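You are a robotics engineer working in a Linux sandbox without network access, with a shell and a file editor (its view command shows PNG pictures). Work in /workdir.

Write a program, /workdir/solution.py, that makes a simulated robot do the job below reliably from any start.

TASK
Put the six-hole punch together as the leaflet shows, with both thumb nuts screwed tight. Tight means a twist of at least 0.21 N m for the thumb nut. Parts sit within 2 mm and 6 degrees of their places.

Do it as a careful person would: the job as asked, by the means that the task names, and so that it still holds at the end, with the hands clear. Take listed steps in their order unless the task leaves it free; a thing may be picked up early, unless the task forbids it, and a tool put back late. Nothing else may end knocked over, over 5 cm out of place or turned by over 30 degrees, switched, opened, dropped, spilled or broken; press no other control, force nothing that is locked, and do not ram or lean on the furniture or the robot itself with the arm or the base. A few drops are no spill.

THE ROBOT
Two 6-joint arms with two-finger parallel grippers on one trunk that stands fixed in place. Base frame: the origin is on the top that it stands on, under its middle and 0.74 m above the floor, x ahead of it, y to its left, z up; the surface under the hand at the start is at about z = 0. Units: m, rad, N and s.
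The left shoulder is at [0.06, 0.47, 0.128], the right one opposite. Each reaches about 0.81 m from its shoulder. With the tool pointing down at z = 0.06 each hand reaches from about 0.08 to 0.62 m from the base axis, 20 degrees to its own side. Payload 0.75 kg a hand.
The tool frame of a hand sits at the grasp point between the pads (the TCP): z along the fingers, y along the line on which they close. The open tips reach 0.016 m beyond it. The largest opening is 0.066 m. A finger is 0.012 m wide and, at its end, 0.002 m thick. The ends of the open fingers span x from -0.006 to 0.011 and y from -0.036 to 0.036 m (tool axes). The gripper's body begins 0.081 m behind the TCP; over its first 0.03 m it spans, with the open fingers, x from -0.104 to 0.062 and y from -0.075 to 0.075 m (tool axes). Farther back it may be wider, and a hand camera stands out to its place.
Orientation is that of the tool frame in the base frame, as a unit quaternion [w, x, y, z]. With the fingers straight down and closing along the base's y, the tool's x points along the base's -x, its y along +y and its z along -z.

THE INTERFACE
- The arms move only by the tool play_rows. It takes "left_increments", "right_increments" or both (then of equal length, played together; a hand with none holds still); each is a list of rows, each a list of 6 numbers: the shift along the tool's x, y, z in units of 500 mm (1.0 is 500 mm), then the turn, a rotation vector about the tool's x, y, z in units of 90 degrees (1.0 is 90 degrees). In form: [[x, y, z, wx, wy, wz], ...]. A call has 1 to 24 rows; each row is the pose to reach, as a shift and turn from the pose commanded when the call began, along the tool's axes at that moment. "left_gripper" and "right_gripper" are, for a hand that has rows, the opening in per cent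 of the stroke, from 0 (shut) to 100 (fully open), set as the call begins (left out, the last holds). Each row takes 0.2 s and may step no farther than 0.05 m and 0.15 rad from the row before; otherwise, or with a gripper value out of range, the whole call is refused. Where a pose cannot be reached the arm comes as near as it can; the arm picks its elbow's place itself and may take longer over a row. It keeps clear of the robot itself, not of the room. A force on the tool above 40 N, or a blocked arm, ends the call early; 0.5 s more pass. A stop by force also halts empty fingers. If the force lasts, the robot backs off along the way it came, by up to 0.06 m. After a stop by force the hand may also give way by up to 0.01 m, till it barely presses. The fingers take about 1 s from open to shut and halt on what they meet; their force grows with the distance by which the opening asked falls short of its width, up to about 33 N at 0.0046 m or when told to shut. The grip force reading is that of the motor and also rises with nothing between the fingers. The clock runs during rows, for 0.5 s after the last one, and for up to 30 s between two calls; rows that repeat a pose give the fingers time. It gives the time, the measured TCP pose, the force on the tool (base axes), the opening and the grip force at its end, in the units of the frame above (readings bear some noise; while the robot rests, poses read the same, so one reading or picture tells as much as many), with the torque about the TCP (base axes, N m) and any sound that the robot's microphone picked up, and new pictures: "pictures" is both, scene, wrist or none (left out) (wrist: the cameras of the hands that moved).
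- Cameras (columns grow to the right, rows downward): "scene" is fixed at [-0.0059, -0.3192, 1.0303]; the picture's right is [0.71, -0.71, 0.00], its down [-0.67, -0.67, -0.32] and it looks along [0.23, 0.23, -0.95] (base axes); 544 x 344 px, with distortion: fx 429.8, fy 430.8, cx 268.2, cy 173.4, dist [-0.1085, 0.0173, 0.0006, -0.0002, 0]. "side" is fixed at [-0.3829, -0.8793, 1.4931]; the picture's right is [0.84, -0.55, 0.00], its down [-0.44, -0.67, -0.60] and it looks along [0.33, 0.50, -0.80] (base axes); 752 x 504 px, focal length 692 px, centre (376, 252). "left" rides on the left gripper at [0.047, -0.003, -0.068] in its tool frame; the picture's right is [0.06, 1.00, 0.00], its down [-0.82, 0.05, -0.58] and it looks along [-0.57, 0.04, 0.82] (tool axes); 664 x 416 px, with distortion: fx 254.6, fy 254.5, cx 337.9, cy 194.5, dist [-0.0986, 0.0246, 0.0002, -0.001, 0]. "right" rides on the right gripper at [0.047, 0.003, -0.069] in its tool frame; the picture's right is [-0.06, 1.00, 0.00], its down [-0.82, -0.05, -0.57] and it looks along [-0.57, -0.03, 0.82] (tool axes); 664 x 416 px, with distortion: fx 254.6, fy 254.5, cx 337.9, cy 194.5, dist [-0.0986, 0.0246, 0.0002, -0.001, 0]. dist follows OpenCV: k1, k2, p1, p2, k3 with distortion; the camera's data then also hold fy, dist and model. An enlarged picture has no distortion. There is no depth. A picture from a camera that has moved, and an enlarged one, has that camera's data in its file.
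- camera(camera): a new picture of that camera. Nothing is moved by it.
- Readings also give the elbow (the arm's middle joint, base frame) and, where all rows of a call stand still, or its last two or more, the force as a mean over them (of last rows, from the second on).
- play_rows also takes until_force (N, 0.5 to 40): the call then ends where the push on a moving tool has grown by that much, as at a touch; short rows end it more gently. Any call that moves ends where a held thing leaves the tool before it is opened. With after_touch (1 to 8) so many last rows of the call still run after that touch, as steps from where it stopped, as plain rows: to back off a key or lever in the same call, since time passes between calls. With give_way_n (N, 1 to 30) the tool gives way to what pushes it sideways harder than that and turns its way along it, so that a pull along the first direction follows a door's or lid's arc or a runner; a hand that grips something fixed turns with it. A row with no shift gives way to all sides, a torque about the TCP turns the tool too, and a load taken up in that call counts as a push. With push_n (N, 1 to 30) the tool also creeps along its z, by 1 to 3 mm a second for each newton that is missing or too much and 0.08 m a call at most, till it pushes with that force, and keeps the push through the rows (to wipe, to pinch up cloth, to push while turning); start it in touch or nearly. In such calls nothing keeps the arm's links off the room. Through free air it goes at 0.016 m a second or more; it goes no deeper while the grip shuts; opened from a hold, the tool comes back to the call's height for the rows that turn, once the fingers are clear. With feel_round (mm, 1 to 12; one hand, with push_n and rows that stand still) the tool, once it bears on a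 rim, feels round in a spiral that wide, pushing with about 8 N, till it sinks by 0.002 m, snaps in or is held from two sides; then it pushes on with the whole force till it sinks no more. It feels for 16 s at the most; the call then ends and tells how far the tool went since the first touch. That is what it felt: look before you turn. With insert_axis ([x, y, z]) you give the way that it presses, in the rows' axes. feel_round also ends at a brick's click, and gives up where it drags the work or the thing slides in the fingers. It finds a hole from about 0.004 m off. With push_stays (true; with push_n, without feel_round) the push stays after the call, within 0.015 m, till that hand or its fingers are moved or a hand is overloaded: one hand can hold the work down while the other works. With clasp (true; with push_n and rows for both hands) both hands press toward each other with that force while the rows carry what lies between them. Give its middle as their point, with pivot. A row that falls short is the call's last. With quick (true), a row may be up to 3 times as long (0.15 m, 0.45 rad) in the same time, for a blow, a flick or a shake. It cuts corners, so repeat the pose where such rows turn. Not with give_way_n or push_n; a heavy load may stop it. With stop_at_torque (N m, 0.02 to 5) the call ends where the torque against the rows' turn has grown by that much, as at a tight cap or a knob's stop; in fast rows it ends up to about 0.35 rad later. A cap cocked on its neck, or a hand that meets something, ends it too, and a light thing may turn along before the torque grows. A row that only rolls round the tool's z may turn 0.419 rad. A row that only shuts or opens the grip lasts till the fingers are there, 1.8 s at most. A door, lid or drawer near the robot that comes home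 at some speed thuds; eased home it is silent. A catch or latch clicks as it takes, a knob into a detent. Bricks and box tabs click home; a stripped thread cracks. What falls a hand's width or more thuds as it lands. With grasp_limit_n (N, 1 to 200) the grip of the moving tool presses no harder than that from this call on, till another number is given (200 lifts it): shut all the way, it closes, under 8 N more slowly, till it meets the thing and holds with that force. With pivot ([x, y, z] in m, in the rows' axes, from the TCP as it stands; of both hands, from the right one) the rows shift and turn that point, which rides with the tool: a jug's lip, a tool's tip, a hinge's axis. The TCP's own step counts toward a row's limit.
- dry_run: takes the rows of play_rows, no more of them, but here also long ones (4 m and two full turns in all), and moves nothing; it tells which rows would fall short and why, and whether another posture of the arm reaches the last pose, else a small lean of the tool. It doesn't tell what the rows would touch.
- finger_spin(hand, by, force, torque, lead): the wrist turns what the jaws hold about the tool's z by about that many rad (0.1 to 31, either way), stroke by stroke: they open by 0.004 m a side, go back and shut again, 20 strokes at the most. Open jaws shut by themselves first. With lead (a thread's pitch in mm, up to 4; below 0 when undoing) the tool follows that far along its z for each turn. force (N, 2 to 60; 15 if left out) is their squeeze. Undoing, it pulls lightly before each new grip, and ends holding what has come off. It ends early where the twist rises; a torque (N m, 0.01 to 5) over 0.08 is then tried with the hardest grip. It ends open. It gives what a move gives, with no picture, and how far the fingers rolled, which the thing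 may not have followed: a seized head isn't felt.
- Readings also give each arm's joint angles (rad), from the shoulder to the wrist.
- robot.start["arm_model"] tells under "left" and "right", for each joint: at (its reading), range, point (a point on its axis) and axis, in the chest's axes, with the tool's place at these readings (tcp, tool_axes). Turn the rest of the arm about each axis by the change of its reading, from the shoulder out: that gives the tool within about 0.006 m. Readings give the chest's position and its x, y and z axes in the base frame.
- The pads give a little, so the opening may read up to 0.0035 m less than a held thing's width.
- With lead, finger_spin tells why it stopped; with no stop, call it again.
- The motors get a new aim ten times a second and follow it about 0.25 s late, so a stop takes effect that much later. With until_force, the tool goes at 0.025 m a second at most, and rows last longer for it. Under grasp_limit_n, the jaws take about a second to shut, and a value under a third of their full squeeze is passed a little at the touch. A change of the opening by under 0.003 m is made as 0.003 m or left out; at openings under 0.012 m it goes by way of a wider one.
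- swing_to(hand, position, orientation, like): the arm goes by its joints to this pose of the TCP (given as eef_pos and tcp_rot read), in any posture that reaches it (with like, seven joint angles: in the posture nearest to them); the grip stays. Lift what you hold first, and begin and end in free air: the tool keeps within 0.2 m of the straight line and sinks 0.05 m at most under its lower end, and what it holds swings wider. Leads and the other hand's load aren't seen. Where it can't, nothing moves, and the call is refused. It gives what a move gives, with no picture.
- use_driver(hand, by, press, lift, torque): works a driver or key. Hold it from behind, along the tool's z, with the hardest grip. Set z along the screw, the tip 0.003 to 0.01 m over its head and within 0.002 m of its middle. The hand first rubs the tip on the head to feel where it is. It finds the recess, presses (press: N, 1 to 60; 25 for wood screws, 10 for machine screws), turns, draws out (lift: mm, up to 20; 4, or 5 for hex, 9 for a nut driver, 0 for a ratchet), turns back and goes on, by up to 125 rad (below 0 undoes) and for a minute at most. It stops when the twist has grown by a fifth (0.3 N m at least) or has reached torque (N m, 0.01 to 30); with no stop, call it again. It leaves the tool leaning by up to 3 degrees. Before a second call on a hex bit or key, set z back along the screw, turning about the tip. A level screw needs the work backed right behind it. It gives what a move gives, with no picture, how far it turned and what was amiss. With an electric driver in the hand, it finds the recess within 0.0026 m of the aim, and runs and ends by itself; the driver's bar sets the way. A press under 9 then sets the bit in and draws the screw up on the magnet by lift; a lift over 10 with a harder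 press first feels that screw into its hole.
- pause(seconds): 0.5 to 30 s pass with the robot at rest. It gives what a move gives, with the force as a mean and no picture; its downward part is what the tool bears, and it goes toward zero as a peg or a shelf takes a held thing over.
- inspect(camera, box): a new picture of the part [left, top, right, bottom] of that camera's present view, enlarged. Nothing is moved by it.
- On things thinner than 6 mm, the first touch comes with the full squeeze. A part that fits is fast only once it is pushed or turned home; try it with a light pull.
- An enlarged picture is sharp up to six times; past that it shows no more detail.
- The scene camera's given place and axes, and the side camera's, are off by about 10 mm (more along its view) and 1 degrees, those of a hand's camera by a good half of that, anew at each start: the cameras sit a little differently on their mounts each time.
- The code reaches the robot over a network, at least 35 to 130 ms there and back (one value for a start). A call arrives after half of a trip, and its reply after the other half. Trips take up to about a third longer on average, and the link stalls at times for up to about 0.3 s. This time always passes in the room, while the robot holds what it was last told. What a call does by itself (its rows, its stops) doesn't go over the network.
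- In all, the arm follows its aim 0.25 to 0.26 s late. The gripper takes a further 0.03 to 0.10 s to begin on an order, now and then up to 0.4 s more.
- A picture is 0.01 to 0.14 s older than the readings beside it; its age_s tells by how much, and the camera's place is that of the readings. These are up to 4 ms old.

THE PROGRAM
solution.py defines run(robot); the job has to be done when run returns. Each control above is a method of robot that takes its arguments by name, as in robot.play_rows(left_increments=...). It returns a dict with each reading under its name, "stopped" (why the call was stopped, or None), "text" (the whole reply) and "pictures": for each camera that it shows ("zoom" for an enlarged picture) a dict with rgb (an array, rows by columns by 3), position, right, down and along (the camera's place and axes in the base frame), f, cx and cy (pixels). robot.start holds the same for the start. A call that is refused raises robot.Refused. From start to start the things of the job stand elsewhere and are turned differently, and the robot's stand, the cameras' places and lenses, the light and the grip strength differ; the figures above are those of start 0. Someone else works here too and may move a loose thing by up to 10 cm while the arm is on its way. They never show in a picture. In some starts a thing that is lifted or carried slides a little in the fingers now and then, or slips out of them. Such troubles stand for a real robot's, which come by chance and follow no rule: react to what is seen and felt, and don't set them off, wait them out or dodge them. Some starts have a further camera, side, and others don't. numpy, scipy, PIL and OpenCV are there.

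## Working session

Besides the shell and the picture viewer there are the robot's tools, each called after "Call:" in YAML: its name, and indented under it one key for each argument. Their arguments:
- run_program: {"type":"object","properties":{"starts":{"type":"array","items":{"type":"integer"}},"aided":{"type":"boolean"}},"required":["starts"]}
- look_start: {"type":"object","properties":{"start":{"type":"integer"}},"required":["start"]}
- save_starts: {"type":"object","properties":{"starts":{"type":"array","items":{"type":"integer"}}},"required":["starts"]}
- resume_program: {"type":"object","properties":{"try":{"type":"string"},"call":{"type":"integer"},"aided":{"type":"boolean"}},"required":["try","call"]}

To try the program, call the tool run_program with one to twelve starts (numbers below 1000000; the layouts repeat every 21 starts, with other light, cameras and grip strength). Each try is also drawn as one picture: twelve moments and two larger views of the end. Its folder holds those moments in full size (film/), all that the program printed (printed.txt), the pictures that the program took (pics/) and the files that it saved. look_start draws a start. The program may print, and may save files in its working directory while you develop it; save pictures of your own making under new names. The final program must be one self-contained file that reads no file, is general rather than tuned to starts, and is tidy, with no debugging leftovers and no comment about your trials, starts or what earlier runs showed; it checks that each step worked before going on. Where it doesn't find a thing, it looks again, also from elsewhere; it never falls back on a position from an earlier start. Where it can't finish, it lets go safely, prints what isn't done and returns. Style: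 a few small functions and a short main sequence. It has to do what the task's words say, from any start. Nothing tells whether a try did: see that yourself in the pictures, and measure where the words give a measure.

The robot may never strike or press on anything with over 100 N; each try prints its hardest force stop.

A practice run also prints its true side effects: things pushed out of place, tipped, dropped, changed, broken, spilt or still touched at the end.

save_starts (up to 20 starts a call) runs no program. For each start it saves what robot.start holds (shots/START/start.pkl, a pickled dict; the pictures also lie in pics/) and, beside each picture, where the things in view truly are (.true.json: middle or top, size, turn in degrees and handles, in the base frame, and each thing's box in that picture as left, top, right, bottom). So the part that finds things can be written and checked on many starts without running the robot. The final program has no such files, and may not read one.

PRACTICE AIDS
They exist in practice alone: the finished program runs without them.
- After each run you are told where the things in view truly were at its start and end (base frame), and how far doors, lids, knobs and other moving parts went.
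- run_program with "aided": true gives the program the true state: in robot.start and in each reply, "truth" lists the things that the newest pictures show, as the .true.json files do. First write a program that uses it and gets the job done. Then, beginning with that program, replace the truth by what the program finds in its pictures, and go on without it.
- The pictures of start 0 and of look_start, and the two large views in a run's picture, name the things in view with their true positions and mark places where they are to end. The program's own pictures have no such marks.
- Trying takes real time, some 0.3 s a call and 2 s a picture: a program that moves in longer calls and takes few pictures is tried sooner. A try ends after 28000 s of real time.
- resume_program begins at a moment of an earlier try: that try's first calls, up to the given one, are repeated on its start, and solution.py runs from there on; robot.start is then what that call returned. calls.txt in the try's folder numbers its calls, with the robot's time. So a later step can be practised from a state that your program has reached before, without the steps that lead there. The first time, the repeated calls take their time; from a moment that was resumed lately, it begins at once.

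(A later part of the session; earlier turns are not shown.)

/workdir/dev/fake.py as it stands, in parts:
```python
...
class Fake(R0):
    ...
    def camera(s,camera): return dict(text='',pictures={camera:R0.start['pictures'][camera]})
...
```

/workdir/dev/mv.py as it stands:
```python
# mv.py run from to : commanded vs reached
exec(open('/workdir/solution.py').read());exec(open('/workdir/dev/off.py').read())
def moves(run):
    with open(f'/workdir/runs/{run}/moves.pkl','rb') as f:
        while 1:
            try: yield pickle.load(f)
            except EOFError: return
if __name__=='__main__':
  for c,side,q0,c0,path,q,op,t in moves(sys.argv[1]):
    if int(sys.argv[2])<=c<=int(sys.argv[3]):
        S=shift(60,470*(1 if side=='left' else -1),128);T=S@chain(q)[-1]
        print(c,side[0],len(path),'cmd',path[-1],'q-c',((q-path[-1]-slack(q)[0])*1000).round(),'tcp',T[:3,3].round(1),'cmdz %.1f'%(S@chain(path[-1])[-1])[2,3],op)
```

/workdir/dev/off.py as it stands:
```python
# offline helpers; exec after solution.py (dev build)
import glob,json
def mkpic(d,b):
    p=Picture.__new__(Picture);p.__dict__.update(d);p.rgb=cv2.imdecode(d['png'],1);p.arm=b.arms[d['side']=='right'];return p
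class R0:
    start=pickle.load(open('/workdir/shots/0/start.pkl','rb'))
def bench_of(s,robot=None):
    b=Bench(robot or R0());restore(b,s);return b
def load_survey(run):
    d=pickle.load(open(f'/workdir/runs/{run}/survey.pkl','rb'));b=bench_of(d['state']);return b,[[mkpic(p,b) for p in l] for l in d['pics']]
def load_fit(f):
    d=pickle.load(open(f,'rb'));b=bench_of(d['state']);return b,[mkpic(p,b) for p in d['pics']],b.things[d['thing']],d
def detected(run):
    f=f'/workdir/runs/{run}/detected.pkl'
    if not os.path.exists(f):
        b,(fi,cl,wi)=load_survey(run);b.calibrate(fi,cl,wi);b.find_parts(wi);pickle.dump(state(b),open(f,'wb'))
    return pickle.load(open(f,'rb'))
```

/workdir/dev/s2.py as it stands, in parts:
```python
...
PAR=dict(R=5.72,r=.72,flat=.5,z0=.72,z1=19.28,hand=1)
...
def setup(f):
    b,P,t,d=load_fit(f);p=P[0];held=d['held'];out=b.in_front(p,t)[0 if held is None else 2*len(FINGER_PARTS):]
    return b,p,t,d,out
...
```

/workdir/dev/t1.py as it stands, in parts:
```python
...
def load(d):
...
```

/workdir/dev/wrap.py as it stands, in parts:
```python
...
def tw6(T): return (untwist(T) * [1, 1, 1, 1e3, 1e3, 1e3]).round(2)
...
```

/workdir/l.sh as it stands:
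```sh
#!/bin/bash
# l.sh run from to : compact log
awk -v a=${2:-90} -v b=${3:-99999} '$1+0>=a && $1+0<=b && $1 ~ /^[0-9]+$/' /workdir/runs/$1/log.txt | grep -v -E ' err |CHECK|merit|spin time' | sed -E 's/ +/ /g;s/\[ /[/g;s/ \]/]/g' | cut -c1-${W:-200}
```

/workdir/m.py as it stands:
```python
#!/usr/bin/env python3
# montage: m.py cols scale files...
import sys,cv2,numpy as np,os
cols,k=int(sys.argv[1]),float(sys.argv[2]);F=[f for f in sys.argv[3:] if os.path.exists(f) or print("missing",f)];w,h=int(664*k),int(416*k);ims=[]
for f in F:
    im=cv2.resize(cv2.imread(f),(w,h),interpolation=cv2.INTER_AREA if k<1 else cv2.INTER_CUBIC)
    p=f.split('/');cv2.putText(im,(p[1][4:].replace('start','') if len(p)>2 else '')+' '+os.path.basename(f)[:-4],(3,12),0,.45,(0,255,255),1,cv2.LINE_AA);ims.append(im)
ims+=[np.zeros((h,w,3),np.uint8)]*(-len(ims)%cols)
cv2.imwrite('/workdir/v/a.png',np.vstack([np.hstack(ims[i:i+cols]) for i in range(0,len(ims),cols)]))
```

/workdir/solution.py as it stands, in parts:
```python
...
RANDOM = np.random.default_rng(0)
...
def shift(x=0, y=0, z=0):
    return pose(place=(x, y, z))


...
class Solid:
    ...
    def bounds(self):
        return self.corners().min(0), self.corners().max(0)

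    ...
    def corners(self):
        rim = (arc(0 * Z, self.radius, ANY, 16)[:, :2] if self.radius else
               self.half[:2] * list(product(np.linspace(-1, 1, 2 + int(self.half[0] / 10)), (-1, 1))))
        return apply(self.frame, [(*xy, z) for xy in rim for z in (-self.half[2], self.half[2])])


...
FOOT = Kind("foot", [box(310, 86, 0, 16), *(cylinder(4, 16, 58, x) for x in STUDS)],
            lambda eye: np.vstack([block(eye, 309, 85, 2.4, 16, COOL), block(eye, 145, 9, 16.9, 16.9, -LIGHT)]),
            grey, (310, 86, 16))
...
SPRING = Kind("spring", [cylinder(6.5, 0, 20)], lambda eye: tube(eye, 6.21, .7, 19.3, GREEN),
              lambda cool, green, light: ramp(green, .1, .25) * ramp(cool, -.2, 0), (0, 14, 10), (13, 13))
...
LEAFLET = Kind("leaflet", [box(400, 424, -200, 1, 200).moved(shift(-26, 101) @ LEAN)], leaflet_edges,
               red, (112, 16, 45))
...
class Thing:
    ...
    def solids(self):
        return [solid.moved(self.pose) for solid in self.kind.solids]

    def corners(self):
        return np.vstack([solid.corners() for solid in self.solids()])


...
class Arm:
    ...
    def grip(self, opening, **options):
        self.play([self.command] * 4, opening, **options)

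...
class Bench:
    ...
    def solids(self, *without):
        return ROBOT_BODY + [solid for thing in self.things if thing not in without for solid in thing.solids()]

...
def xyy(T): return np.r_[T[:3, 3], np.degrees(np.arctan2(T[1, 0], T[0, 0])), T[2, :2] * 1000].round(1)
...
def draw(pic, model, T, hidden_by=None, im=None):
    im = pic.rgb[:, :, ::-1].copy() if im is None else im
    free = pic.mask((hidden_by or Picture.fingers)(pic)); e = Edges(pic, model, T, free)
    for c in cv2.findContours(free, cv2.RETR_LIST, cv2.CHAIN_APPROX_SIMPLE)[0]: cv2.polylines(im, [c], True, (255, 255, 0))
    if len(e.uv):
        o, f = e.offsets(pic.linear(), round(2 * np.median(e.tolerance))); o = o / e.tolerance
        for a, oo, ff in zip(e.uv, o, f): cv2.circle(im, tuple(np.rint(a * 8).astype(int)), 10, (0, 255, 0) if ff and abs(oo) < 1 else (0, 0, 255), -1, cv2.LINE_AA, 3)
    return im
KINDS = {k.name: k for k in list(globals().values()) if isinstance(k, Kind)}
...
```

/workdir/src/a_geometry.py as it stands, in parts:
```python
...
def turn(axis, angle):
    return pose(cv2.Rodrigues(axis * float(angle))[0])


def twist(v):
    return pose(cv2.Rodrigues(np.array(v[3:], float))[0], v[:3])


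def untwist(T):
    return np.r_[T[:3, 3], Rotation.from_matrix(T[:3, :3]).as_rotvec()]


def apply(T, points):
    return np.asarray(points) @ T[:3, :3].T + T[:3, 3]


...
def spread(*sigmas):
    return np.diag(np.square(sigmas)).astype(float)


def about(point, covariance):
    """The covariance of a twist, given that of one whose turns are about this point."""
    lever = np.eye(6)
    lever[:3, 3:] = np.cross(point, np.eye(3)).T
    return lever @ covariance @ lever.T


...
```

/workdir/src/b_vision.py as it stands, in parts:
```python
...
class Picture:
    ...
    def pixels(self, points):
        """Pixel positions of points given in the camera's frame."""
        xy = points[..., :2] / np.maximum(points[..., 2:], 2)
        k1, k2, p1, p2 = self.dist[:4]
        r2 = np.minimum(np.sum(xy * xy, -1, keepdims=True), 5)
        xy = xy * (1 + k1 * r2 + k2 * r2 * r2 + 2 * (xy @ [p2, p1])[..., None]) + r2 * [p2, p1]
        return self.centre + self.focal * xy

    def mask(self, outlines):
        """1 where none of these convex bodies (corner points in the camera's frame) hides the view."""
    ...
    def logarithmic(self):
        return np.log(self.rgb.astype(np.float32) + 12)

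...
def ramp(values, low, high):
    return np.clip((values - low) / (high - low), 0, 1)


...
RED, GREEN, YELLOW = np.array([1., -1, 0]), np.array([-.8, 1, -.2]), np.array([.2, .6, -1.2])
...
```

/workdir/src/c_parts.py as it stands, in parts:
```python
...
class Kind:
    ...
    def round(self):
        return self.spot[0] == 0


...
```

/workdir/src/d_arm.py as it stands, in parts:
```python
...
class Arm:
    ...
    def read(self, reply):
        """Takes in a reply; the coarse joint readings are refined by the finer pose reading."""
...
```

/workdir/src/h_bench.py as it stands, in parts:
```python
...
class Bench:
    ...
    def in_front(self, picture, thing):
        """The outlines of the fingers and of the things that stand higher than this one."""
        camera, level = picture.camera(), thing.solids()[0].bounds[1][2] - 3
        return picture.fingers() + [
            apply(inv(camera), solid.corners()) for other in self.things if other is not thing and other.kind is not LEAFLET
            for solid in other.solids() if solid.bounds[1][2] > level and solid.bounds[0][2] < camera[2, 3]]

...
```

View /workdir/v/a.png

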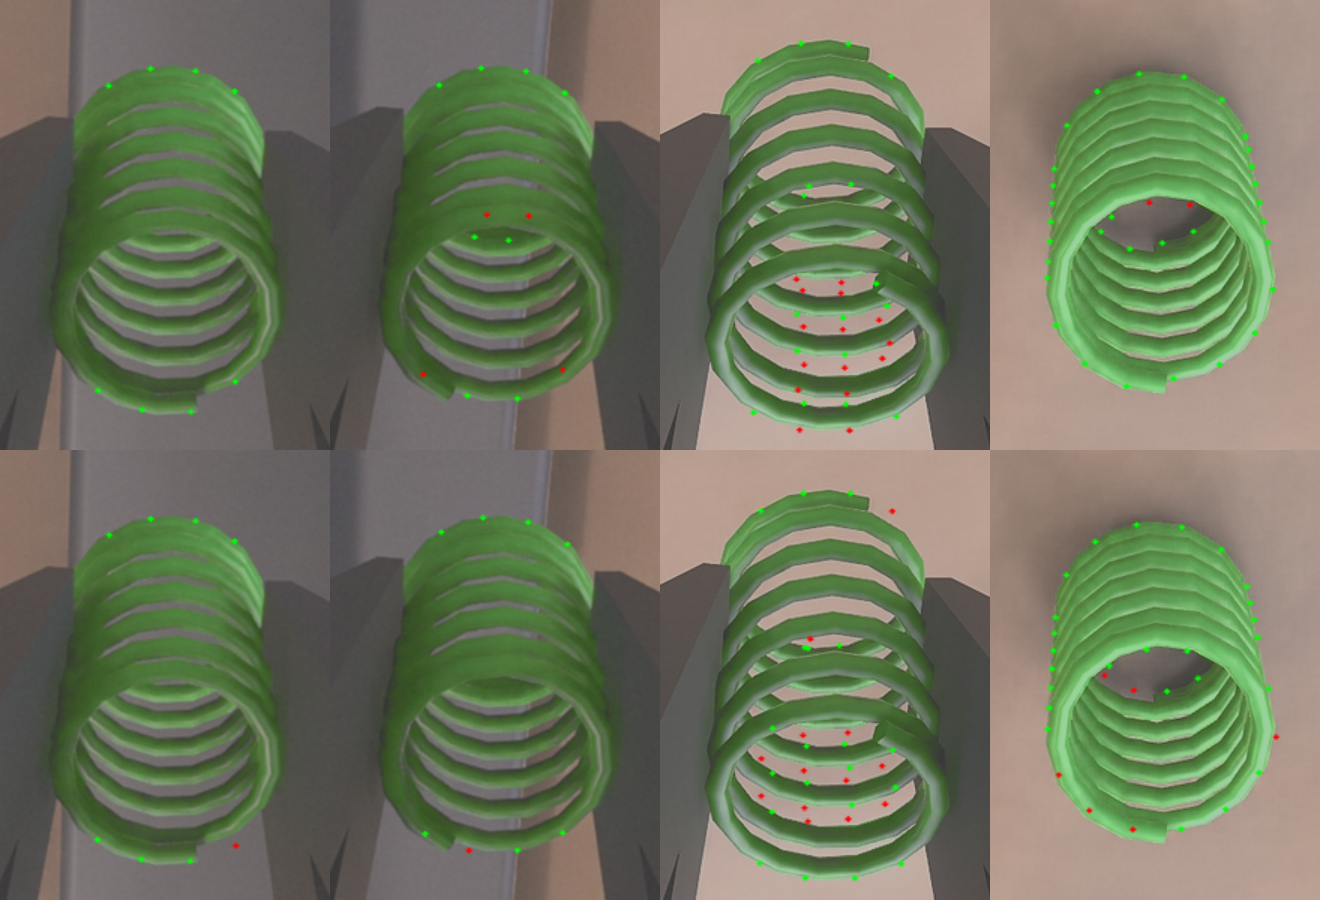

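```bash
cd /workdir && export OMP_NUM_THREADS=1; cat > dev/s3.py <<'E'
exec(open('/workdir/dev/s2.py').read().split("if __name__")[0])
def wire_of(P):
    t=np.linspace(0,7,99);return np.c_[P['R']*np.cos(2*np.pi*t),P['hand']*P['R']*np.sin(2*np.pi*t),np.interp(t,(P['flat'],7-P['flat']),(P['z0'],P['z1']))]
def green(p):
    image = cv2.GaussianBlur(p.logarithmic(), (0, 0), .7)
    return ramp(image @ np.float32(GREEN) - .5 * np.maximum(image[..., 2] - image[..., 1], 0), .05, .3)
def fit_coil(picture,guess,cov,free,P=PAR,starts=8,T0=None,blurs=(4,4,3,3,2,2,1.3,1.3,1,1)):
    WIRE=wire_of(P);T=inv(picture.camera())@guess
    middle=apply(T,Z*10);scale=5*middle[2]/picture.focal[0]   # 5 px a mm
    corner=picture.pixels(middle)*scale-80
    warp=np.c_[np.eye(2)*scale,-corner]
    seen,free=(cv2.warpAffine(np.float32(m),warp,(160,160)) for m in (cv2.GaussianBlur(green(picture),(0,0),.4/scale),free))
    def drawn(v,yaw):
        uv=picture.pixels(apply(T@twist(v)@turn(Z,yaw),WIRE))*scale-corner
        big=cv2.polylines(np.zeros((480,480),np.uint8),[np.int32((uv*3+1)*16)],False,255,int(round(P['r']*30)),shift=4)
        return cv2.resize(big,(160,160),interpolation=cv2.INTER_AREA)/np.float32(255)
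    free=free*cv2.dilate(drawn(np.zeros(6),0),np.ones((51,51)))
    prior=inv(cov);steps=np.diag([.15,.15,.15,.012,.012,.05]);fits=[]
    for yaw in np.arange(starts)*2*np.pi/starts:
        v=np.zeros(6) if T0 is None else untwist(inv(guess)@T0)
        for blur in blurs:
            gaps=np.array([cv2.GaussianBlur((seen-drawn(v+s,yaw))*free,(0,0),blur)[::2,::2].ravel() for s in (0*v,*steps)])
            slope=(gaps[0]-gaps[1:])/steps.diagonal()[:,None]
            v=v+np.linalg.solve(slope@slope.T+prior,slope@gaps[0]-prior@v)
        d=drawn(v,yaw);cost=np.sum((free*(seen-d))**2)
        fits.append((cost+4*v@prior@v,1-cost/np.sum(free*np.maximum(seen,d)),v,yaw,d))
    c,q,v,yaw,d=min(fits,key=lambda f:f[0])
    return dict(cost=c,q=q,v=v,yaw=yaw,all=np.array([f[1] for f in fits]),im=np.uint8(np.dstack([d,seen,d])*255*(.4+.6*free[...,None])))
def cov_for(held):
    c=about(Z*13,spread(1.5,.5,1.5,.02,.15,1)) if held is not None else spread(3,3,1,.002,.002,1)
    return c
def free_for(b,p,t,d):
    return p.mask(b.in_front(p,t))
if __name__=='__main__':
  ims=[]
  for f in ['013_start1/fits/0473_spring','013_start1/fits/0493_spring','013_start7/fits/0538_spring','013_start7/fits/0708_spring']:
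    b,p,t,d,out=setup(f'/workdir/runs/{f}.pkl')
    for hand in (1,-1):
        PAR['hand']=hand;t0=time.time();r=fit_coil(p,t.pose,cov_for(d['held']),free_for(b,p,t,d))
        print(f,hand,r['all'],r['v']*[1,1,1,1e3,1e3,1e3],round(time.time()-t0,1));ims.append(cv2.resize(r['im'],None,fx=2,fy=2))
  cv2.imwrite('/workdir/v/a.png',np.vstack([np.hstack(ims[::2]),np.hstack(ims[1::2])]))
E
python3 dev/s3.py; grep "PLAN spring" runs/013_start7/log.txt | cut -c1-110
```

```text
013_start1/fits/0473_spring 1 [0.81 0.79 0.77 0.76 0.77 0.8  0.82 0.81] [  0.91   0.03  -4.36  19.09 155.67 340.77] 0.2
013_start1/fits/0473_spring -1 [0.81 0.81 0.81 0.81 0.79 0.77 0.78 0.8 ] [  0.67   0.37  -3.8    0.64 153.48 283.23] 0.2
013_start1/fits/0493_spring 1 [0.82 0.8  0.79 0.81 0.82 0.82 0.82 0.82] [  1.39  -0.27  -3.04  17.83 129.16 907.31] 0.2
013_start1/fits/0493_spring -1 [0.82 0.82 0.82 0.82 0.8  0.8  0.8  0.78] [  1.63   0.22  -3.22  19.3  139.26 941.33] 0.2
013_start7/fits/0538_spring 1 [0.68 0.68 0.74 0.72 0.6  0.7  0.73 0.72] [ -0.58  -0.17  -2.05  18.81 172.49 352.72] 0.2
013_start7/fits/0538_spring -1 [0.73 0.72 0.71 0.7  0.72 0.67 0.72 0.65] [ -1.12  -0.16   0.53  -6.72 194.92 609.46] 0.2
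013_start7/fits/0708_spring 1 [0.96 0.96 0.96 0.96 0.95 0.94 0.94 0.97] [ -0.06  -0.03  -1.61  -0.01  -1.   850.71] 0.3
013_start7/fits/0708_spring -1 [0.94 0.94 0.95 0.95 0.95 0.96 0.96 0.96] [   0.12   -0.06   -2.19    1.06   -0.7  -123.1 ] 0.3
 474 PLAN spring left pick [402.9 226.5  -0.4 -30. ] pitch 0 to [182. 128.  41. -84.] open 25 6s 2
 598 PLAN spring left pick [174.2 435.3   0.6 -15. ] pitch 20 to [182. 128.  41. -69.] open 25 4s 2
 617 PLAN spring left pick [109.1 257.8   1.  -60. ] pitch 0 to [184. 109.  41. -84.] open 25 2s 1
 639 PLAN spring left pick [  21.   266.     2.1 -180. ] pitch 10 to [186.  90.  41. -68.] open 25 2s 1
 663 PLAN spring left pick [404.5 224.9  -0.8 -60. ] pitch 0 to [195.   2.  41. -84.] open 25 1s 1
 687 PLAN spring left pick [426.9 300.8  -0.9 -30. ] pitch 0 to [193.  21.  41. -69.] open 25 1s 1
 706 PLAN spring left pick [459.2 138.9  -0.5 -60. ] pitch 0 to [192.  40.  41. -99.] open 25 1s 1
```

View /workdir/v/a.png

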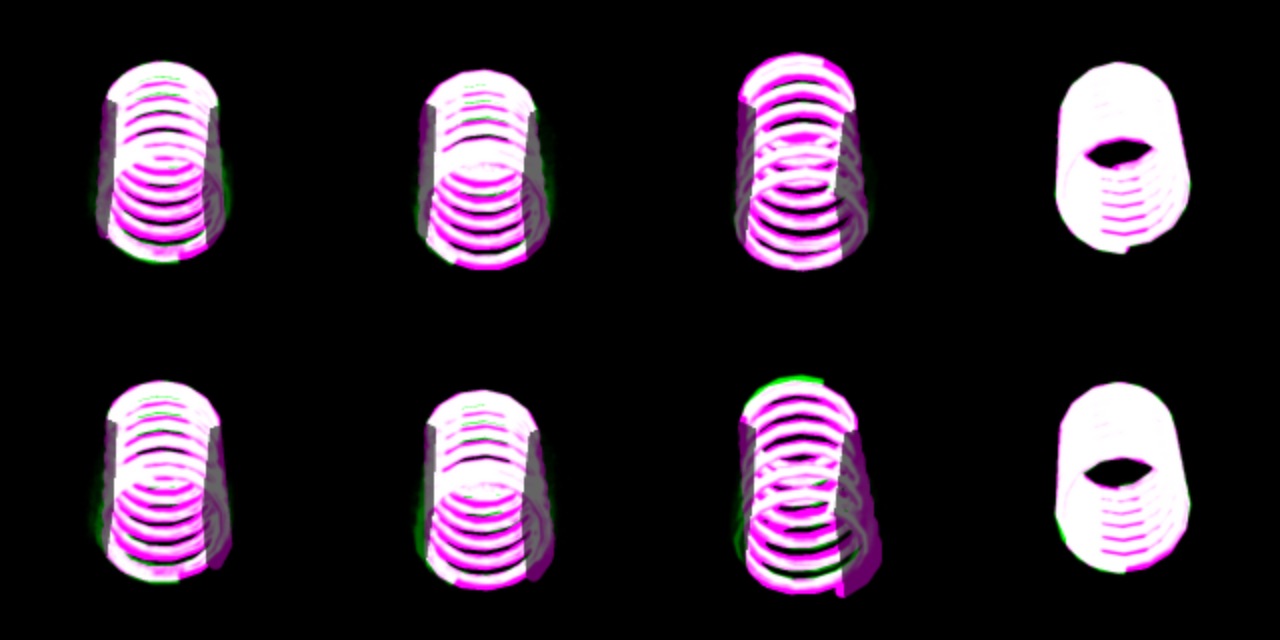

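```bash
cd /workdir && export OMP_NUM_THREADS=1; cat > dev/s4.py <<'E'
exec(open('/workdir/dev/s3.py').read().split("if __name__")[0].replace("exec(open('/workdir/dev/s2.py').read().split(\"",""),globals()) if 0 else None
exec(open('/workdir/dev/s3.py').read().rsplit("if __name__",1)[0])
F=sorted(glob.glob('/workdir/runs/013_start*/fits/*_spring.pkl'));print(len(F))
S=[]
for f in F[::3]:
    b,p,t,d,out=setup(f)
    if d['quality']>.45 and t.upright: S.append((f,p,t.pose,d['held'],free_for(b,p,t,d)))
print(len(S),sum(s[3] is not None for s in S))
def total(P):
    R=[fit_coil(p,T,about(Z*13,spread(1.5,.5,.3,.01,.02,.4)) if h is not None else spread(3,3,.3,.002,.002,.4),fr,P,6,blurs=(4,3,2,1.3,1,1)) for f,p,T,h,fr in S]
    H=np.array([s[3] is not None for s in S]);q=np.array([r['q'] for r in R]);v=np.array([r['v'] for r in R])
    print(P,'q held %.3f free %.3f'%(np.median(q[H]),np.median(q[~H])),'held',np.median(v[H],0)[[0,2,4]]*[1,1,1e3],'free',np.median(v[~H],0)[[0,2]],flush=True)
for r in (.47,.53,.6,.67): total(dict(R=5.72,r=r,flat=.5,z0=.65,z1=19.35,hand=1))
for R in (5.6,5.85): total(dict(R=R,r=.6,flat=.5,z0=.65,z1=19.35,hand=1))
for fl in (.3,.7): total(dict(R=5.72,r=.6,flat=fl,z0=.65,z1=19.35,hand=1))
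E
python3 dev/s4.py
```

```text
122
39 20
{'R': 5.72, 'r': 0.47, 'flat': 0.5, 'z0': 0.65, 'z1': 19.35, 'hand': 1} q held 0.909 free 0.942 held [ 0.15 -0.08  0.66] free [-0.2   0.02]
{'R': 5.72, 'r': 0.53, 'flat': 0.5, 'z0': 0.65, 'z1': 19.35, 'hand': 1} q held 0.928 free 0.967 held [0.08 0.01 4.53] free [-0.21  0.01]
{'R': 5.72, 'r': 0.6, 'flat': 0.5, 'z0': 0.65, 'z1': 19.35, 'hand': 1} q held 0.919 free 0.974 held [0.12 0.05 2.01] free [-0.21 -0.02]
{'R': 5.72, 'r': 0.67, 'flat': 0.5, 'z0': 0.65, 'z1': 19.35, 'hand': 1} q held 0.903 free 0.974 held [ 0.19 -0.01 -6.19] free [-0.16 -0.11]
{'R': 5.6, 'r': 0.6, 'flat': 0.5, 'z0': 0.65, 'z1': 19.35, 'hand': 1} q held 0.910 free 0.965 held [0.04 0.1  3.86] free [-0.28  0.13]
{'R': 5.85, 'r': 0.6, 'flat': 0.5, 'z0': 0.65, 'z1': 19.35, 'hand': 1} q held 0.928 free 0.967 held [ 0.21 -0.07  3.93] free [-0.11 -0.28]
{'R': 5.72, 'r': 0.6, 'flat': 0.3, 'z0': 0.65, 'z1': 19.35, 'hand': 1} q held 0.910 free 0.968 held [ 0.02  0.07 15.32] free [-0.18  0.03]
{'R': 5.72, 'r': 0.6, 'flat': 0.7, 'z0': 0.65, 'z1': 19.35, 'hand': 1} q held 0.930 free 0.968 held [  0.32  -0.01 -10.07] free [-0.19 -0.17]
```

```bash
cd /workdir && export OMP_NUM_THREADS=1; sed -i '/^for r in/,$d' dev/s4.py; cat >> dev/s4.py <<'E'
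for z0 in (.5,.8): total(dict(R=5.8,r=.55,flat=.55,z0=z0,z1=20-z0,hand=1))
for fl in (.45,.55,.65): total(dict(R=5.8,r=.55,flat=fl,z0=.65,z1=19.35,hand=1))
P=dict(R=5.8,r=.55,flat=.55,z0=.65,z1=19.35,hand=1);V=[];ims=[]
for f in F:
    b,p,t,d,out=setup(f)
    if d['held'] is not None:
        r=fit_coil(p,t.pose,cov_for(1),free_for(b,p,t,d),P);V.append(r['v']*[1,1,1,1e3,1e3,1])
        if r['q']<.9 or abs(r['v'][4])>.04 or abs(r['v'][2])>1: print(f[18:-11],'%.2f'%r['q'],V[-1],'old',tw6(inv(t.pose)@d['pose'])[[0,2,4]]);ims.append(r['im'])
print(len(V),np.median(V,0),1.48*np.median(abs(V-np.median(V,0)),0))
ims+=[ims[0]*0]*(-len(ims)%8);cv2.imwrite('/workdir/v/a.png',np.vstack([np.hstack(ims[k:k+8]) for k in range(0,len(ims),8)]))
E
python3 dev/s4.py
```

```text
122
39 20
{'R': 5.8, 'r': 0.55, 'flat': 0.55, 'z0': 0.5, 'z1': 19.5, 'hand': 1} q held 0.940 free 0.965 held [ 0.34 -0.12 -4.76] free [-0.13 -0.19]
{'R': 5.8, 'r': 0.55, 'flat': 0.55, 'z0': 0.8, 'z1': 19.2, 'hand': 1} q held 0.936 free 0.965 held [ 0.18 -0.03  7.94] free [-0.14 -0.12]
{'R': 5.8, 'r': 0.55, 'flat': 0.45, 'z0': 0.65, 'z1': 19.35, 'hand': 1} q held 0.934 free 0.969 held [ 0.17 -0.04  8.05] free [-0.14 -0.06]
{'R': 5.8, 'r': 0.55, 'flat': 0.55, 'z0': 0.65, 'z1': 19.35, 'hand': 1} q held 0.938 free 0.964 held [ 0.28 -0.07  1.4 ] free [-0.19 -0.15]
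{'R': 5.8, 'r': 0.55, 'flat': 0.65, 'z0': 0.65, 'z1': 19.35, 'hand': 1} q held 0.940 free 0.963 held [ 0.34 -0.17 -5.93] free [-0.14 -0.23]
start0/fits/0550 0.92 [ 0.78  0.2  -2.92 11.22 -2.47  0.7 ] old [  1.    -2.77 -47.52]
start0/fits/0563 0.91 [ 0.45  0.16 -2.56 24.23 38.14  0.71] old [  0.21  -1.05 -40.99]
start0/fits/0589 0.89 [ 0.68  0.23 -1.32  4.49  6.63 -0.07] old [ -0.66   1.59 -14.1 ]
start0/fits/0611 0.90 [ 0.69  0.32 -0.94 14.23 21.82 -0.15] old [  0.43   0.18 -46.2 ]
start0/fits/0662 0.94 [ 0.59  0.04  1.2  -0.04 -5.92 -0.1 ] old [0.42 0.2  4.91]
start1/fits/0473 0.87 [ 0.11  0.24 -1.31 14.46 22.39  0.09] old [  0.19  -1.17 -24.68]
start1/fits/0493 0.88 [ 0.91  0.11 -1.12 14.41  0.23 -0.16] old [  1.11  -0.75 -37.18]
start16/fits/0396 0.89 [ 0.66  0.26 -1.79 11.19  6.53  0.87] old [  0.5   -0.38 -61.45]
start16/fits/0417 0.90 [ 0.47  0.29 -0.43  9.17 21.28  1.04] old [ -0.69   2.29 -41.73]
start16/fits/0467 0.95 [  0.33   0.18   1.36   0.99 -14.88   0.04] old [  0.36   0.87 -12.17]
start16/fits/0486 0.95 [ 0.06  0.42  1.04 12.3   7.82  0.16] old [ -0.04   1.31 -18.18]
start2/fits/0407 0.88 [ 0.91  0.17 -1.51 18.88 18.81 -0.04] old [  0.35  -0.32 -31.02]
start5/fits/0443 0.94 [ 0.34  0.04 -1.02 -2.01  8.17  0.1 ] old [-0.03 -0.05 -1.53]
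start7/fits/0500 0.93 [-0.77  0.14 -1.28 24.69 65.25  0.69] old [-1.71  0.88 19.61]
start7/fits/0520 0.92 [ -0.76   0.14  -1.3   22.64 153.74   0.25] old [-1.96  1.75 54.67]
start7/fits/0538 0.88 [ -0.52  -0.02  -1.67  28.44 153.95   0.39] old [-1.46  1.04 49.05]
start7/fits/0609 0.95 [ 0.19  0.05 -1.09 -2.02 -6.11  0.12] old [-0.1  -0.28 -1.93]
start9/fits/0545 0.98 [ 0.31  0.2  -1.82  8.24  8.79  0.18] old [-0.13 -0.08  0.98]
45 [ 0.35  0.17 -0.45  8.87  4.9   0.25] [ 0.37  0.12  0.84  8.27 10.54  0.31]
```

```bash
cd /workdir && export OMP_NUM_THREADS=1; cat > dev/s5.py <<'E'
exec(open('/workdir/solution.py').read());exec(open('/workdir/dev/off.py').read())
for f in sorted(glob.glob('/workdir/runs/%s_start*/fits/*.pkl'%sys.argv[1])):
    d=pickle.load(open(f,'rb'))
    if d['held'] is not None:
        T=d['state']['things'][d['thing']][1]['pose'];k=KINDS[d['state']['things'][d['thing']][0]];P=shift(z=k.grip[1]);g=tw6(inv(T@P)@d['pose']@P)
        if k is not SPRING and (norm(g[:3])>1.2 or abs(g[4])>25): print(f[18:-4],'%.2f'%d['quality'],g)
E
python3 dev/s5.py 013;  W=150 ./l.sh 013_start7 474 509;  W=150 ./l.sh 013_start0 540 575
```

```text
start0/fits/0100_die 0.90 [ 0.04 -0.   -2.24 -0.31 -0.12  1.17]
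start16/fits/0641_pin 0.41 [   1.45   -0.03   -1.19    1.76 -347.2    -0.06]
start2/fits/0697_pin 0.70 [ -0.42  -0.04   1.21  -9.95 -16.62   0.01]
start7/fits/0175_guide 0.89 [-1.49  0.11 -6.78  0.29 11.76 -0.71]
start7/fits/0371_thumb 0.80 [-0.13  0.08  1.5  -1.08 16.16 -0.  ]
start9/fits/0186_guide 0.79 [  2.64   0.05   0.16  -0.19 -10.08  -1.93]
start9/fits/0268_guide 0.80 [  3.25   0.05  -0.13  -4.01 -10.16  -0.22]
start9/fits/0298_thumb 0.89 [  0.25   0.15  -1.     0.17 -26.33  -0.  ]
start9/fits/0677_pin 0.53 [  -0.62    0.17    2.98   -3.43 -189.02    0.01]
 474 PLAN spring left pick [402.9 226.5 -0.4 -30.] pitch 0 to [182. 128. 41. -84.] open 25 6s 2
 476 fit spring q 0.76 [0.4 0.17 -0.26 -1.35 -0.01 -0.]
 482 settle 4 [-0.12 0.66 0.31] [0. 4. 5.]
 483 grip 0 11.0 30.7
 487 fit spring q 0.43 [-0.07 0.03 0.61 -0.17 5.49 -0.]
 487 fit spring q 0.43 [-0.25 -0. 1.1 -0.76 -8.18 -0.]
 487 fit guide bar q 0.91 [-0.88 -0.85 0.34 -0.86 -0.52 2.14]
 489 settle 0 [-0.17 -0.16 0.11] [16. 4. 0.]
 490 at [-0.3 0. 12.5 0. -19.3 -3.4] [-0.1, 0.4, -1.4]
 492 at [0.6 1.5 14.6 0.2 8.4 -0.4] [0.6, 1.1, 1.8]
 494 at [0.6 0.8 14.3 -0.2 6. 4.] [0.7, 0.3, 0.7]
 496 at [0.2 1. 14.2 0.1 6.3 -1.6] [-1.0, 0.8, 1.3]
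 500 fit spring q 0.38 [-1.14 0.01 0.25 -0.21 10.72 -0.]
 500 fit spring q 0.52 [-1.71 -0.01 0.88 -0.74 19.61 -0.]
 500 fit guide bar q 0.92 [0.08 -0.07 0.34 -1.94 -0.24 -2.25]
 509 settle 7 [0.21 -0.08 0.2] [24. 2. -0.]
 540 fit spring q 0.75 [-0.02 -0.21 -0.05 0.96 0.11 0.]
 545 settle 3 [-0.38 -0.49 0.89] [-5. -0. 1.]
 546 grip 0 11.6 32.7
 550 fit spring q 0.43 [-0.06 0.09 -0.42 0.04 -9.54 0.]
 550 fit spring q 0.52 [1. 0.11 -2.77 2.14 -47.52 -0.]
 550 fit guide bar q 0.91 [0.14 -0.23 0.07 1.44 -0.64 -0.23]
 552 settle 0 [-0.21 0.27 0.12] [9. 3. -2.]
 553 at [-0.4 -0.7 12.9 -0.1 -10.3 -5.] [0.1, 0.6, 0.2]
 555 at [0.8 1. 12.8 0. 4.2 0.9] [-0.7, 2.6, 0.7]
 557 at [0.6 0.8 12.5 0. 5.2 0.7] [-0.2, 0.4, 0.3]
 559 at [-0.4 -0.4 12.4 0.1 0.2 -2.2] [0.5, 1.5, -0.7]
 563 fit spring q 0.5 [-0.03 0.01 -1.01 0.2 -17.75 -0.]
 563 fit spring q 0.57 [0.21 0.1 -1.05 0.92 -40.99 -0.]
 563 fit guide bar q 0.87 [0.1 0.06 0.39 1.82 -0.19 -0.81]
 568 settle 3 [0.17 -0.34 0.13] [13. 4. 1.]
 569 at [1.1 0.1 14. 0.1 -9. -5.2] [-1.0, 2.9, -0.6]
 571 at [-0.3 0.1 11.7 0.2 1.5 0.] [-0.1, 1.3, -0.7]
 571 at [-0.3 0.1 11.7 0.2 1.5 0.] [-0.1, 1.3, -0.7]
 572 grip 18 18.2 0.1
 574 fit spring q 0.69 [-0.68 -0.07 0.82 9.24 -29.15 -0.03]
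```

```bash
cd /workdir && export OMP_NUM_THREADS=1; cat > dev/s6.py <<'E'
exec(open('/workdir/solution.py').read());exec(open('/workdir/dev/off.py').read())
b,P,t,d=load_fit('/workdir/runs/013_start9/fits/0186_foot.pkl');p=P[0];im=p.rgb[:,:,::-1].copy();cam=p.camera();print(xyy(cam),xyy(inv(t.pose)@cam))
for o in b.things:
    for s in o.solids():
        if o is not t and o.kind is not LEAFLET and s.bounds[1][2]>13 and s.bounds[0][2]<cam[2,3]:
            m=p.mask([apply(inv(cam),s.corners())])
            if (1-m).mean()>.04: print(o.kind.name,s.radius,(1-m).mean());[cv2.polylines(im,[c],True,tuple(RANDOM.integers(0,255,3).tolist()),2) for c in cv2.findContours(m,cv2.RETR_LIST,cv2.CHAIN_APPROX_SIMPLE)[0]]
im=draw(p,FOOT.edges,t.pose,None,im);cv2.imwrite('/workdir/v/x.jpg',im)
E
python3 dev/s6.py && ./m.py 2 0.9 v/x.jpg runs/013_start9/fits/0268_foot.jpg runs/013_start16/fits/0641_pin.jpg runs/013_start9/fits/0677_pin.jpg; W=150 ./l.sh 013_start16 625 660;  W=150 ./l.sh 013_start9 668 688
```

```text
[ 194.3 -122.5  127.6  175.3   41.6  904.2] [ 87.3  -3.  127.5 -93.8  41.8 904.5]
guide bar 0 0.12575663229842446
guide bar 4 0.4648184082483781
die plate 0 0.05942640755329008
 625 at [-0.3 0. 1.4 0. -0.5 0.7] [-0.7, -2.4, -0.3]
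 626 grip 19 18.6 0.0
 628 fit pin q 0.59 [-1.63 -0.59 0.53 -13.02 22.75 0.]
 630 PLAN pin right pick [2.7 -323.6 -0.2 120.] pitch 0 to [185. 0. 31. 73.] open 26 1s 1
 633 fit pin q 0.61 [0.1 -0.34 0.32 -3.54 0.66 0.]
 636 settle 1 [0.01 -0.41 0.08] [5. 1. 3.]
 637 grip 0 12.6 32.9
 641 fit pin q 0.59 [-0.32 -0.03 -0.04 -3.15 2.2 0.]
 641 fit pin q 0.41 [13.36 0.03 0.9 1.76 -347.2 -0.06]
 641 fit guide bar q 0.82 [-0.58 -0.47 0.28 -2.53 0.07 3.89]
 645 settle 2 [0.08 -0.39 0.08] [-13. 3. -0.]
 646 at [-0.4 -0.1 8.4 0. -15.3 -0.9] [-0.1, -2.4, -1.3]
 647 at [-0.5 -0.1 1. 0.1 -0.9 -1.2] [-1.3, -3.6, -1.5]
 648 grip 19 18.6 0.1
 650 fit pin q 0.63 [-0.96 0.25 0.14 4.37 19.38 0.]
 652 PLAN pin right pick [29.6 -226.1 -0.1 105.] pitch 0 to [185. -19. 31. 73.] open 26 1s 1
 654 fit pin q 0.62 [0.34 -0.14 -0.01 -4.31 -1.15 -0.]
 656 settle 0 [-0.14 0.04 0.83] [4. 2. 3.]
 657 grip 0 12.6 32.8
 668 PLAN pin right pick [348.6 -331.1 2.1 15.] pitch 10 to [197. -100. 31. 89.] open 26 6s 2
 670 fit pin q 0.58 [0.6 -0.46 -0.89 0.83 -0.61 0.]
 672 settle 0 [-0.69 -0.74 0.21] [-1. -0. 5.]
 673 grip 0 12.5 29.5
 677 fit pin q 0.59 [0.15 0.42 0.13 6.95 -1.26 -0.]
 677 fit pin q 0.53 [5.96 0.05 3.61 -3.43 -189.02 0.01]
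 677 fit guide bar q 0.81 [0.37 0.38 0.11 -2.79 0.35 -2.42]
 682 settle 3 [0.21 0.27 -0.04] [-6. 2. -4.]
 683 at [0.1 0.3 8.2 -0.3 -8.4 4.1] [-1.4, -2.7, -1.7]
 684 at [0.7 -0.3 1.3 -0.1 -0.2 -0.8] [-0.1, 2.7, 5.7]
 685 grip 19 18.5 0.1
 687 fit pin q 0.64 [1.37 -0.43 0.35 -3.69 -20.14 -0.01]
```

View /workdir/v/a.png

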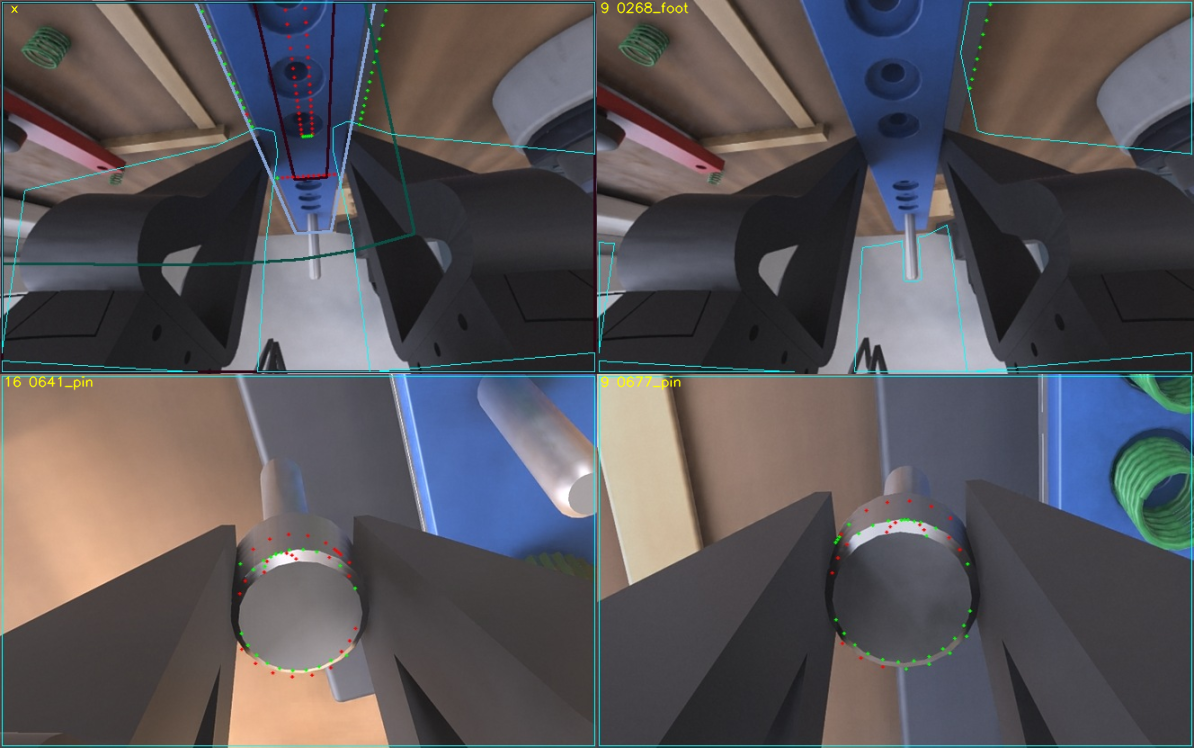

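```bash
cd /workdir && export OMP_NUM_THREADS=1; grep -E "PLAN (guide|press|die)" runs/013_start*/log.txt | sed -E 's/ +/ /g;s/runs.013_start//;s/.log.txt//' | cut -d' ' -f1,4,6,8-14 | cut -c1-70 | paste - - - ; W=150 ./l.sh 013_start0 150 171;  W=150 ./l.sh 013_start0 225 262 | grep -E "collar|nut|PLAN|guide"; python3 dev/mv.py 013_start0 163 168
```

```text
0: die left [ 273.5 74.3 12.9 -101.9] pitch 0	0: guide left [ 330.2 62.5 12.9 -101.9] pitch 30	0: guide left [ 328.1 63.5 13.4 -105. ] pitch
0: press left [384. 51.3 13.6 78. ] pitch 0	1: die left [291.3 46.3 12.5 -90.4] pitch 0 to	1: guide left [349.2 45.8 12.5 89.6] pitch 30 to
16: die right [278.4 -68.2 12.3 90.9] pitch 0 to	16: guide right [ 326.8 -153.5 11.6 91.4] pitch 0	16: press right [391.4 -66.5 12. 90.9] pitch 0 to
2: die left [294.9 0.4 12.8 -91. ] pitch 0	2: guide left [352.9 -0.6 12.9 -91. ] pitch 0	2: press left [425.6 98. 11.4 -86.8] pitch 0 to
3: die right [228.1 19.8 12.3 92.5] pitch 0 to	5: die left [277.9 73.6 12.6 -88.3] pitch 0 to	5: guide left [335.9 75.4 12.5 -88.3] pitch 0 to
5: press left [ 468.8 145.5 3.4 -163.4] pitch 20	7: die left [288.1 40.9 12.2 -90.7] pitch 0 to	7: guide left [346.1 40.2 11.9 89.3] pitch 20 to
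9: die right [289.8 -38.5 12.8 91.4] pitch 0 to	9: guide right [105.4 -25.6 0.3 88.2] pitch -30 to	9: guide right [105.1 -26.7 0.3 88.3] pitch -30 to
9: press right [402.7 -35.6 12.9 -88.6] pitch 0 to		
 150 settle 2 [0.14 0.11 0.03] [-13. 4. 4.]
 151 at [-0.5 0. 54.8 0.2 -18.9 2.6] [1.0, -0.5, 0.4]
 152 at [-0.3 -0.2 40.1 -0.1 -1. -0.4] [-0.2, -1.5, -1.4]
 153 at [0.6 -0.1 22.5 -0.1 0.2 0.7] [-0.3, 2.0, 5.4]
 154 grip 27 27.4 0.1
 156 fit spacer collar q 0.55 [0.61 -0.23 0.55 -6.29 -3.27 -0.]
 159 PLAN guide bar left pick [330.2 62.5 12.9 -101.9] pitch 30 to [152. 30. 30. -96.] open 37 5s 2
 161 fit guide bar q 0.93 [0.16 0.06 -0.33 -0.13 -0.92 -0.51]
 165 settle 2 [-0.04 -0.66 -0.45] [-1. 5. -5.]
 166 grip 0 29.7 33.5
 167 ! play_rows stopped in row 12 (left hand): the held thing left the tool; the commanded pose is now the measured one ['stopped in row 12 (left han
 169 grip 35 35.0 0.0
 170 SETBACK the left arm was stopped in row 12 (left hand): the held thing left the tool; the commanded pose is now the measured one
 232 guide bar [328 64 13 75]91
 232 spacer collar [165 156 22]F93 [138 -94 22]F92
 232 thumb nut [92 -206 1]94 [30 92 -1]89
 236 PLAN guide bar left pick [328.1 63.5 13.4 -105.] pitch 0 to [151. 31. 30. -96.] open 37 8s 3
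 238 fit guide bar q 0.9 [0.21 0.13 -0.65 -0.14 -3.73 0.25]
 244 fit guide bar q 0.81 [-0.1 0.19 -0.2 2.07 -2.23 -1.18]
 248 fit guide bar q 0.82 [0.06 -0.01 0.02 -0.69 -6.05 0.62]
 250 fit guide bar q 0.86 [0. 0. 0.1 0.66 -3.59 0.01]
 252 fit guide bar q 0.9 [0.02 0.01 -0.01 1.42 -2.28 0.29]
 255 fit guide bar q 0.93 [0.37 -0.09 -0.38 6.41 -0.71 -2.18]
 258 PLAN thumb nut right pick [92.5 -205.7 1.1 75.] pitch 0 to [138. -94. 51. 84.] open 40 6s 2
 260 fit thumb nut q 0.14 [2.11 -42.32 2.23 0.27 0.03 0.]
 262 SETBACK the thumb nut is not where it was
163 l 8 cmd [-1.14  0.9   0.85  0.35  1.75  0.62] q-c [-0.  4. -5. -1. -1.  4.] tcp [329.   48.3  24.1] cmdz 40.2 37.6
164 l 5 cmd [-1.14  0.9   0.85  0.35  1.75  0.62] q-c [ 0.  2. -1. -1. -2.  2.] tcp [329.2  48.5  24.2] cmdz 40.0 37.6
165 l 5 cmd [-1.14  0.9   0.85  0.35  1.75  0.62] q-c [-1.  1. -1. -0. -0.  2.] tcp [329.   48.5  24.9] cmdz 40.0 37.6
166 l 4 cmd [-1.14  0.9   0.85  0.35  1.75  0.62] q-c [-1.  0. -1. -0. -2. -0.] tcp [329.1  48.3  25. ] cmdz 40.0 29.7
168 l 13 cmd [-1.14  0.87  0.79  0.36  1.84  0.65] q-c [-0.  5. -8. -2.  7.  3.] tcp [328.4  48.1  60.9] cmdz 76.0 0.0
```

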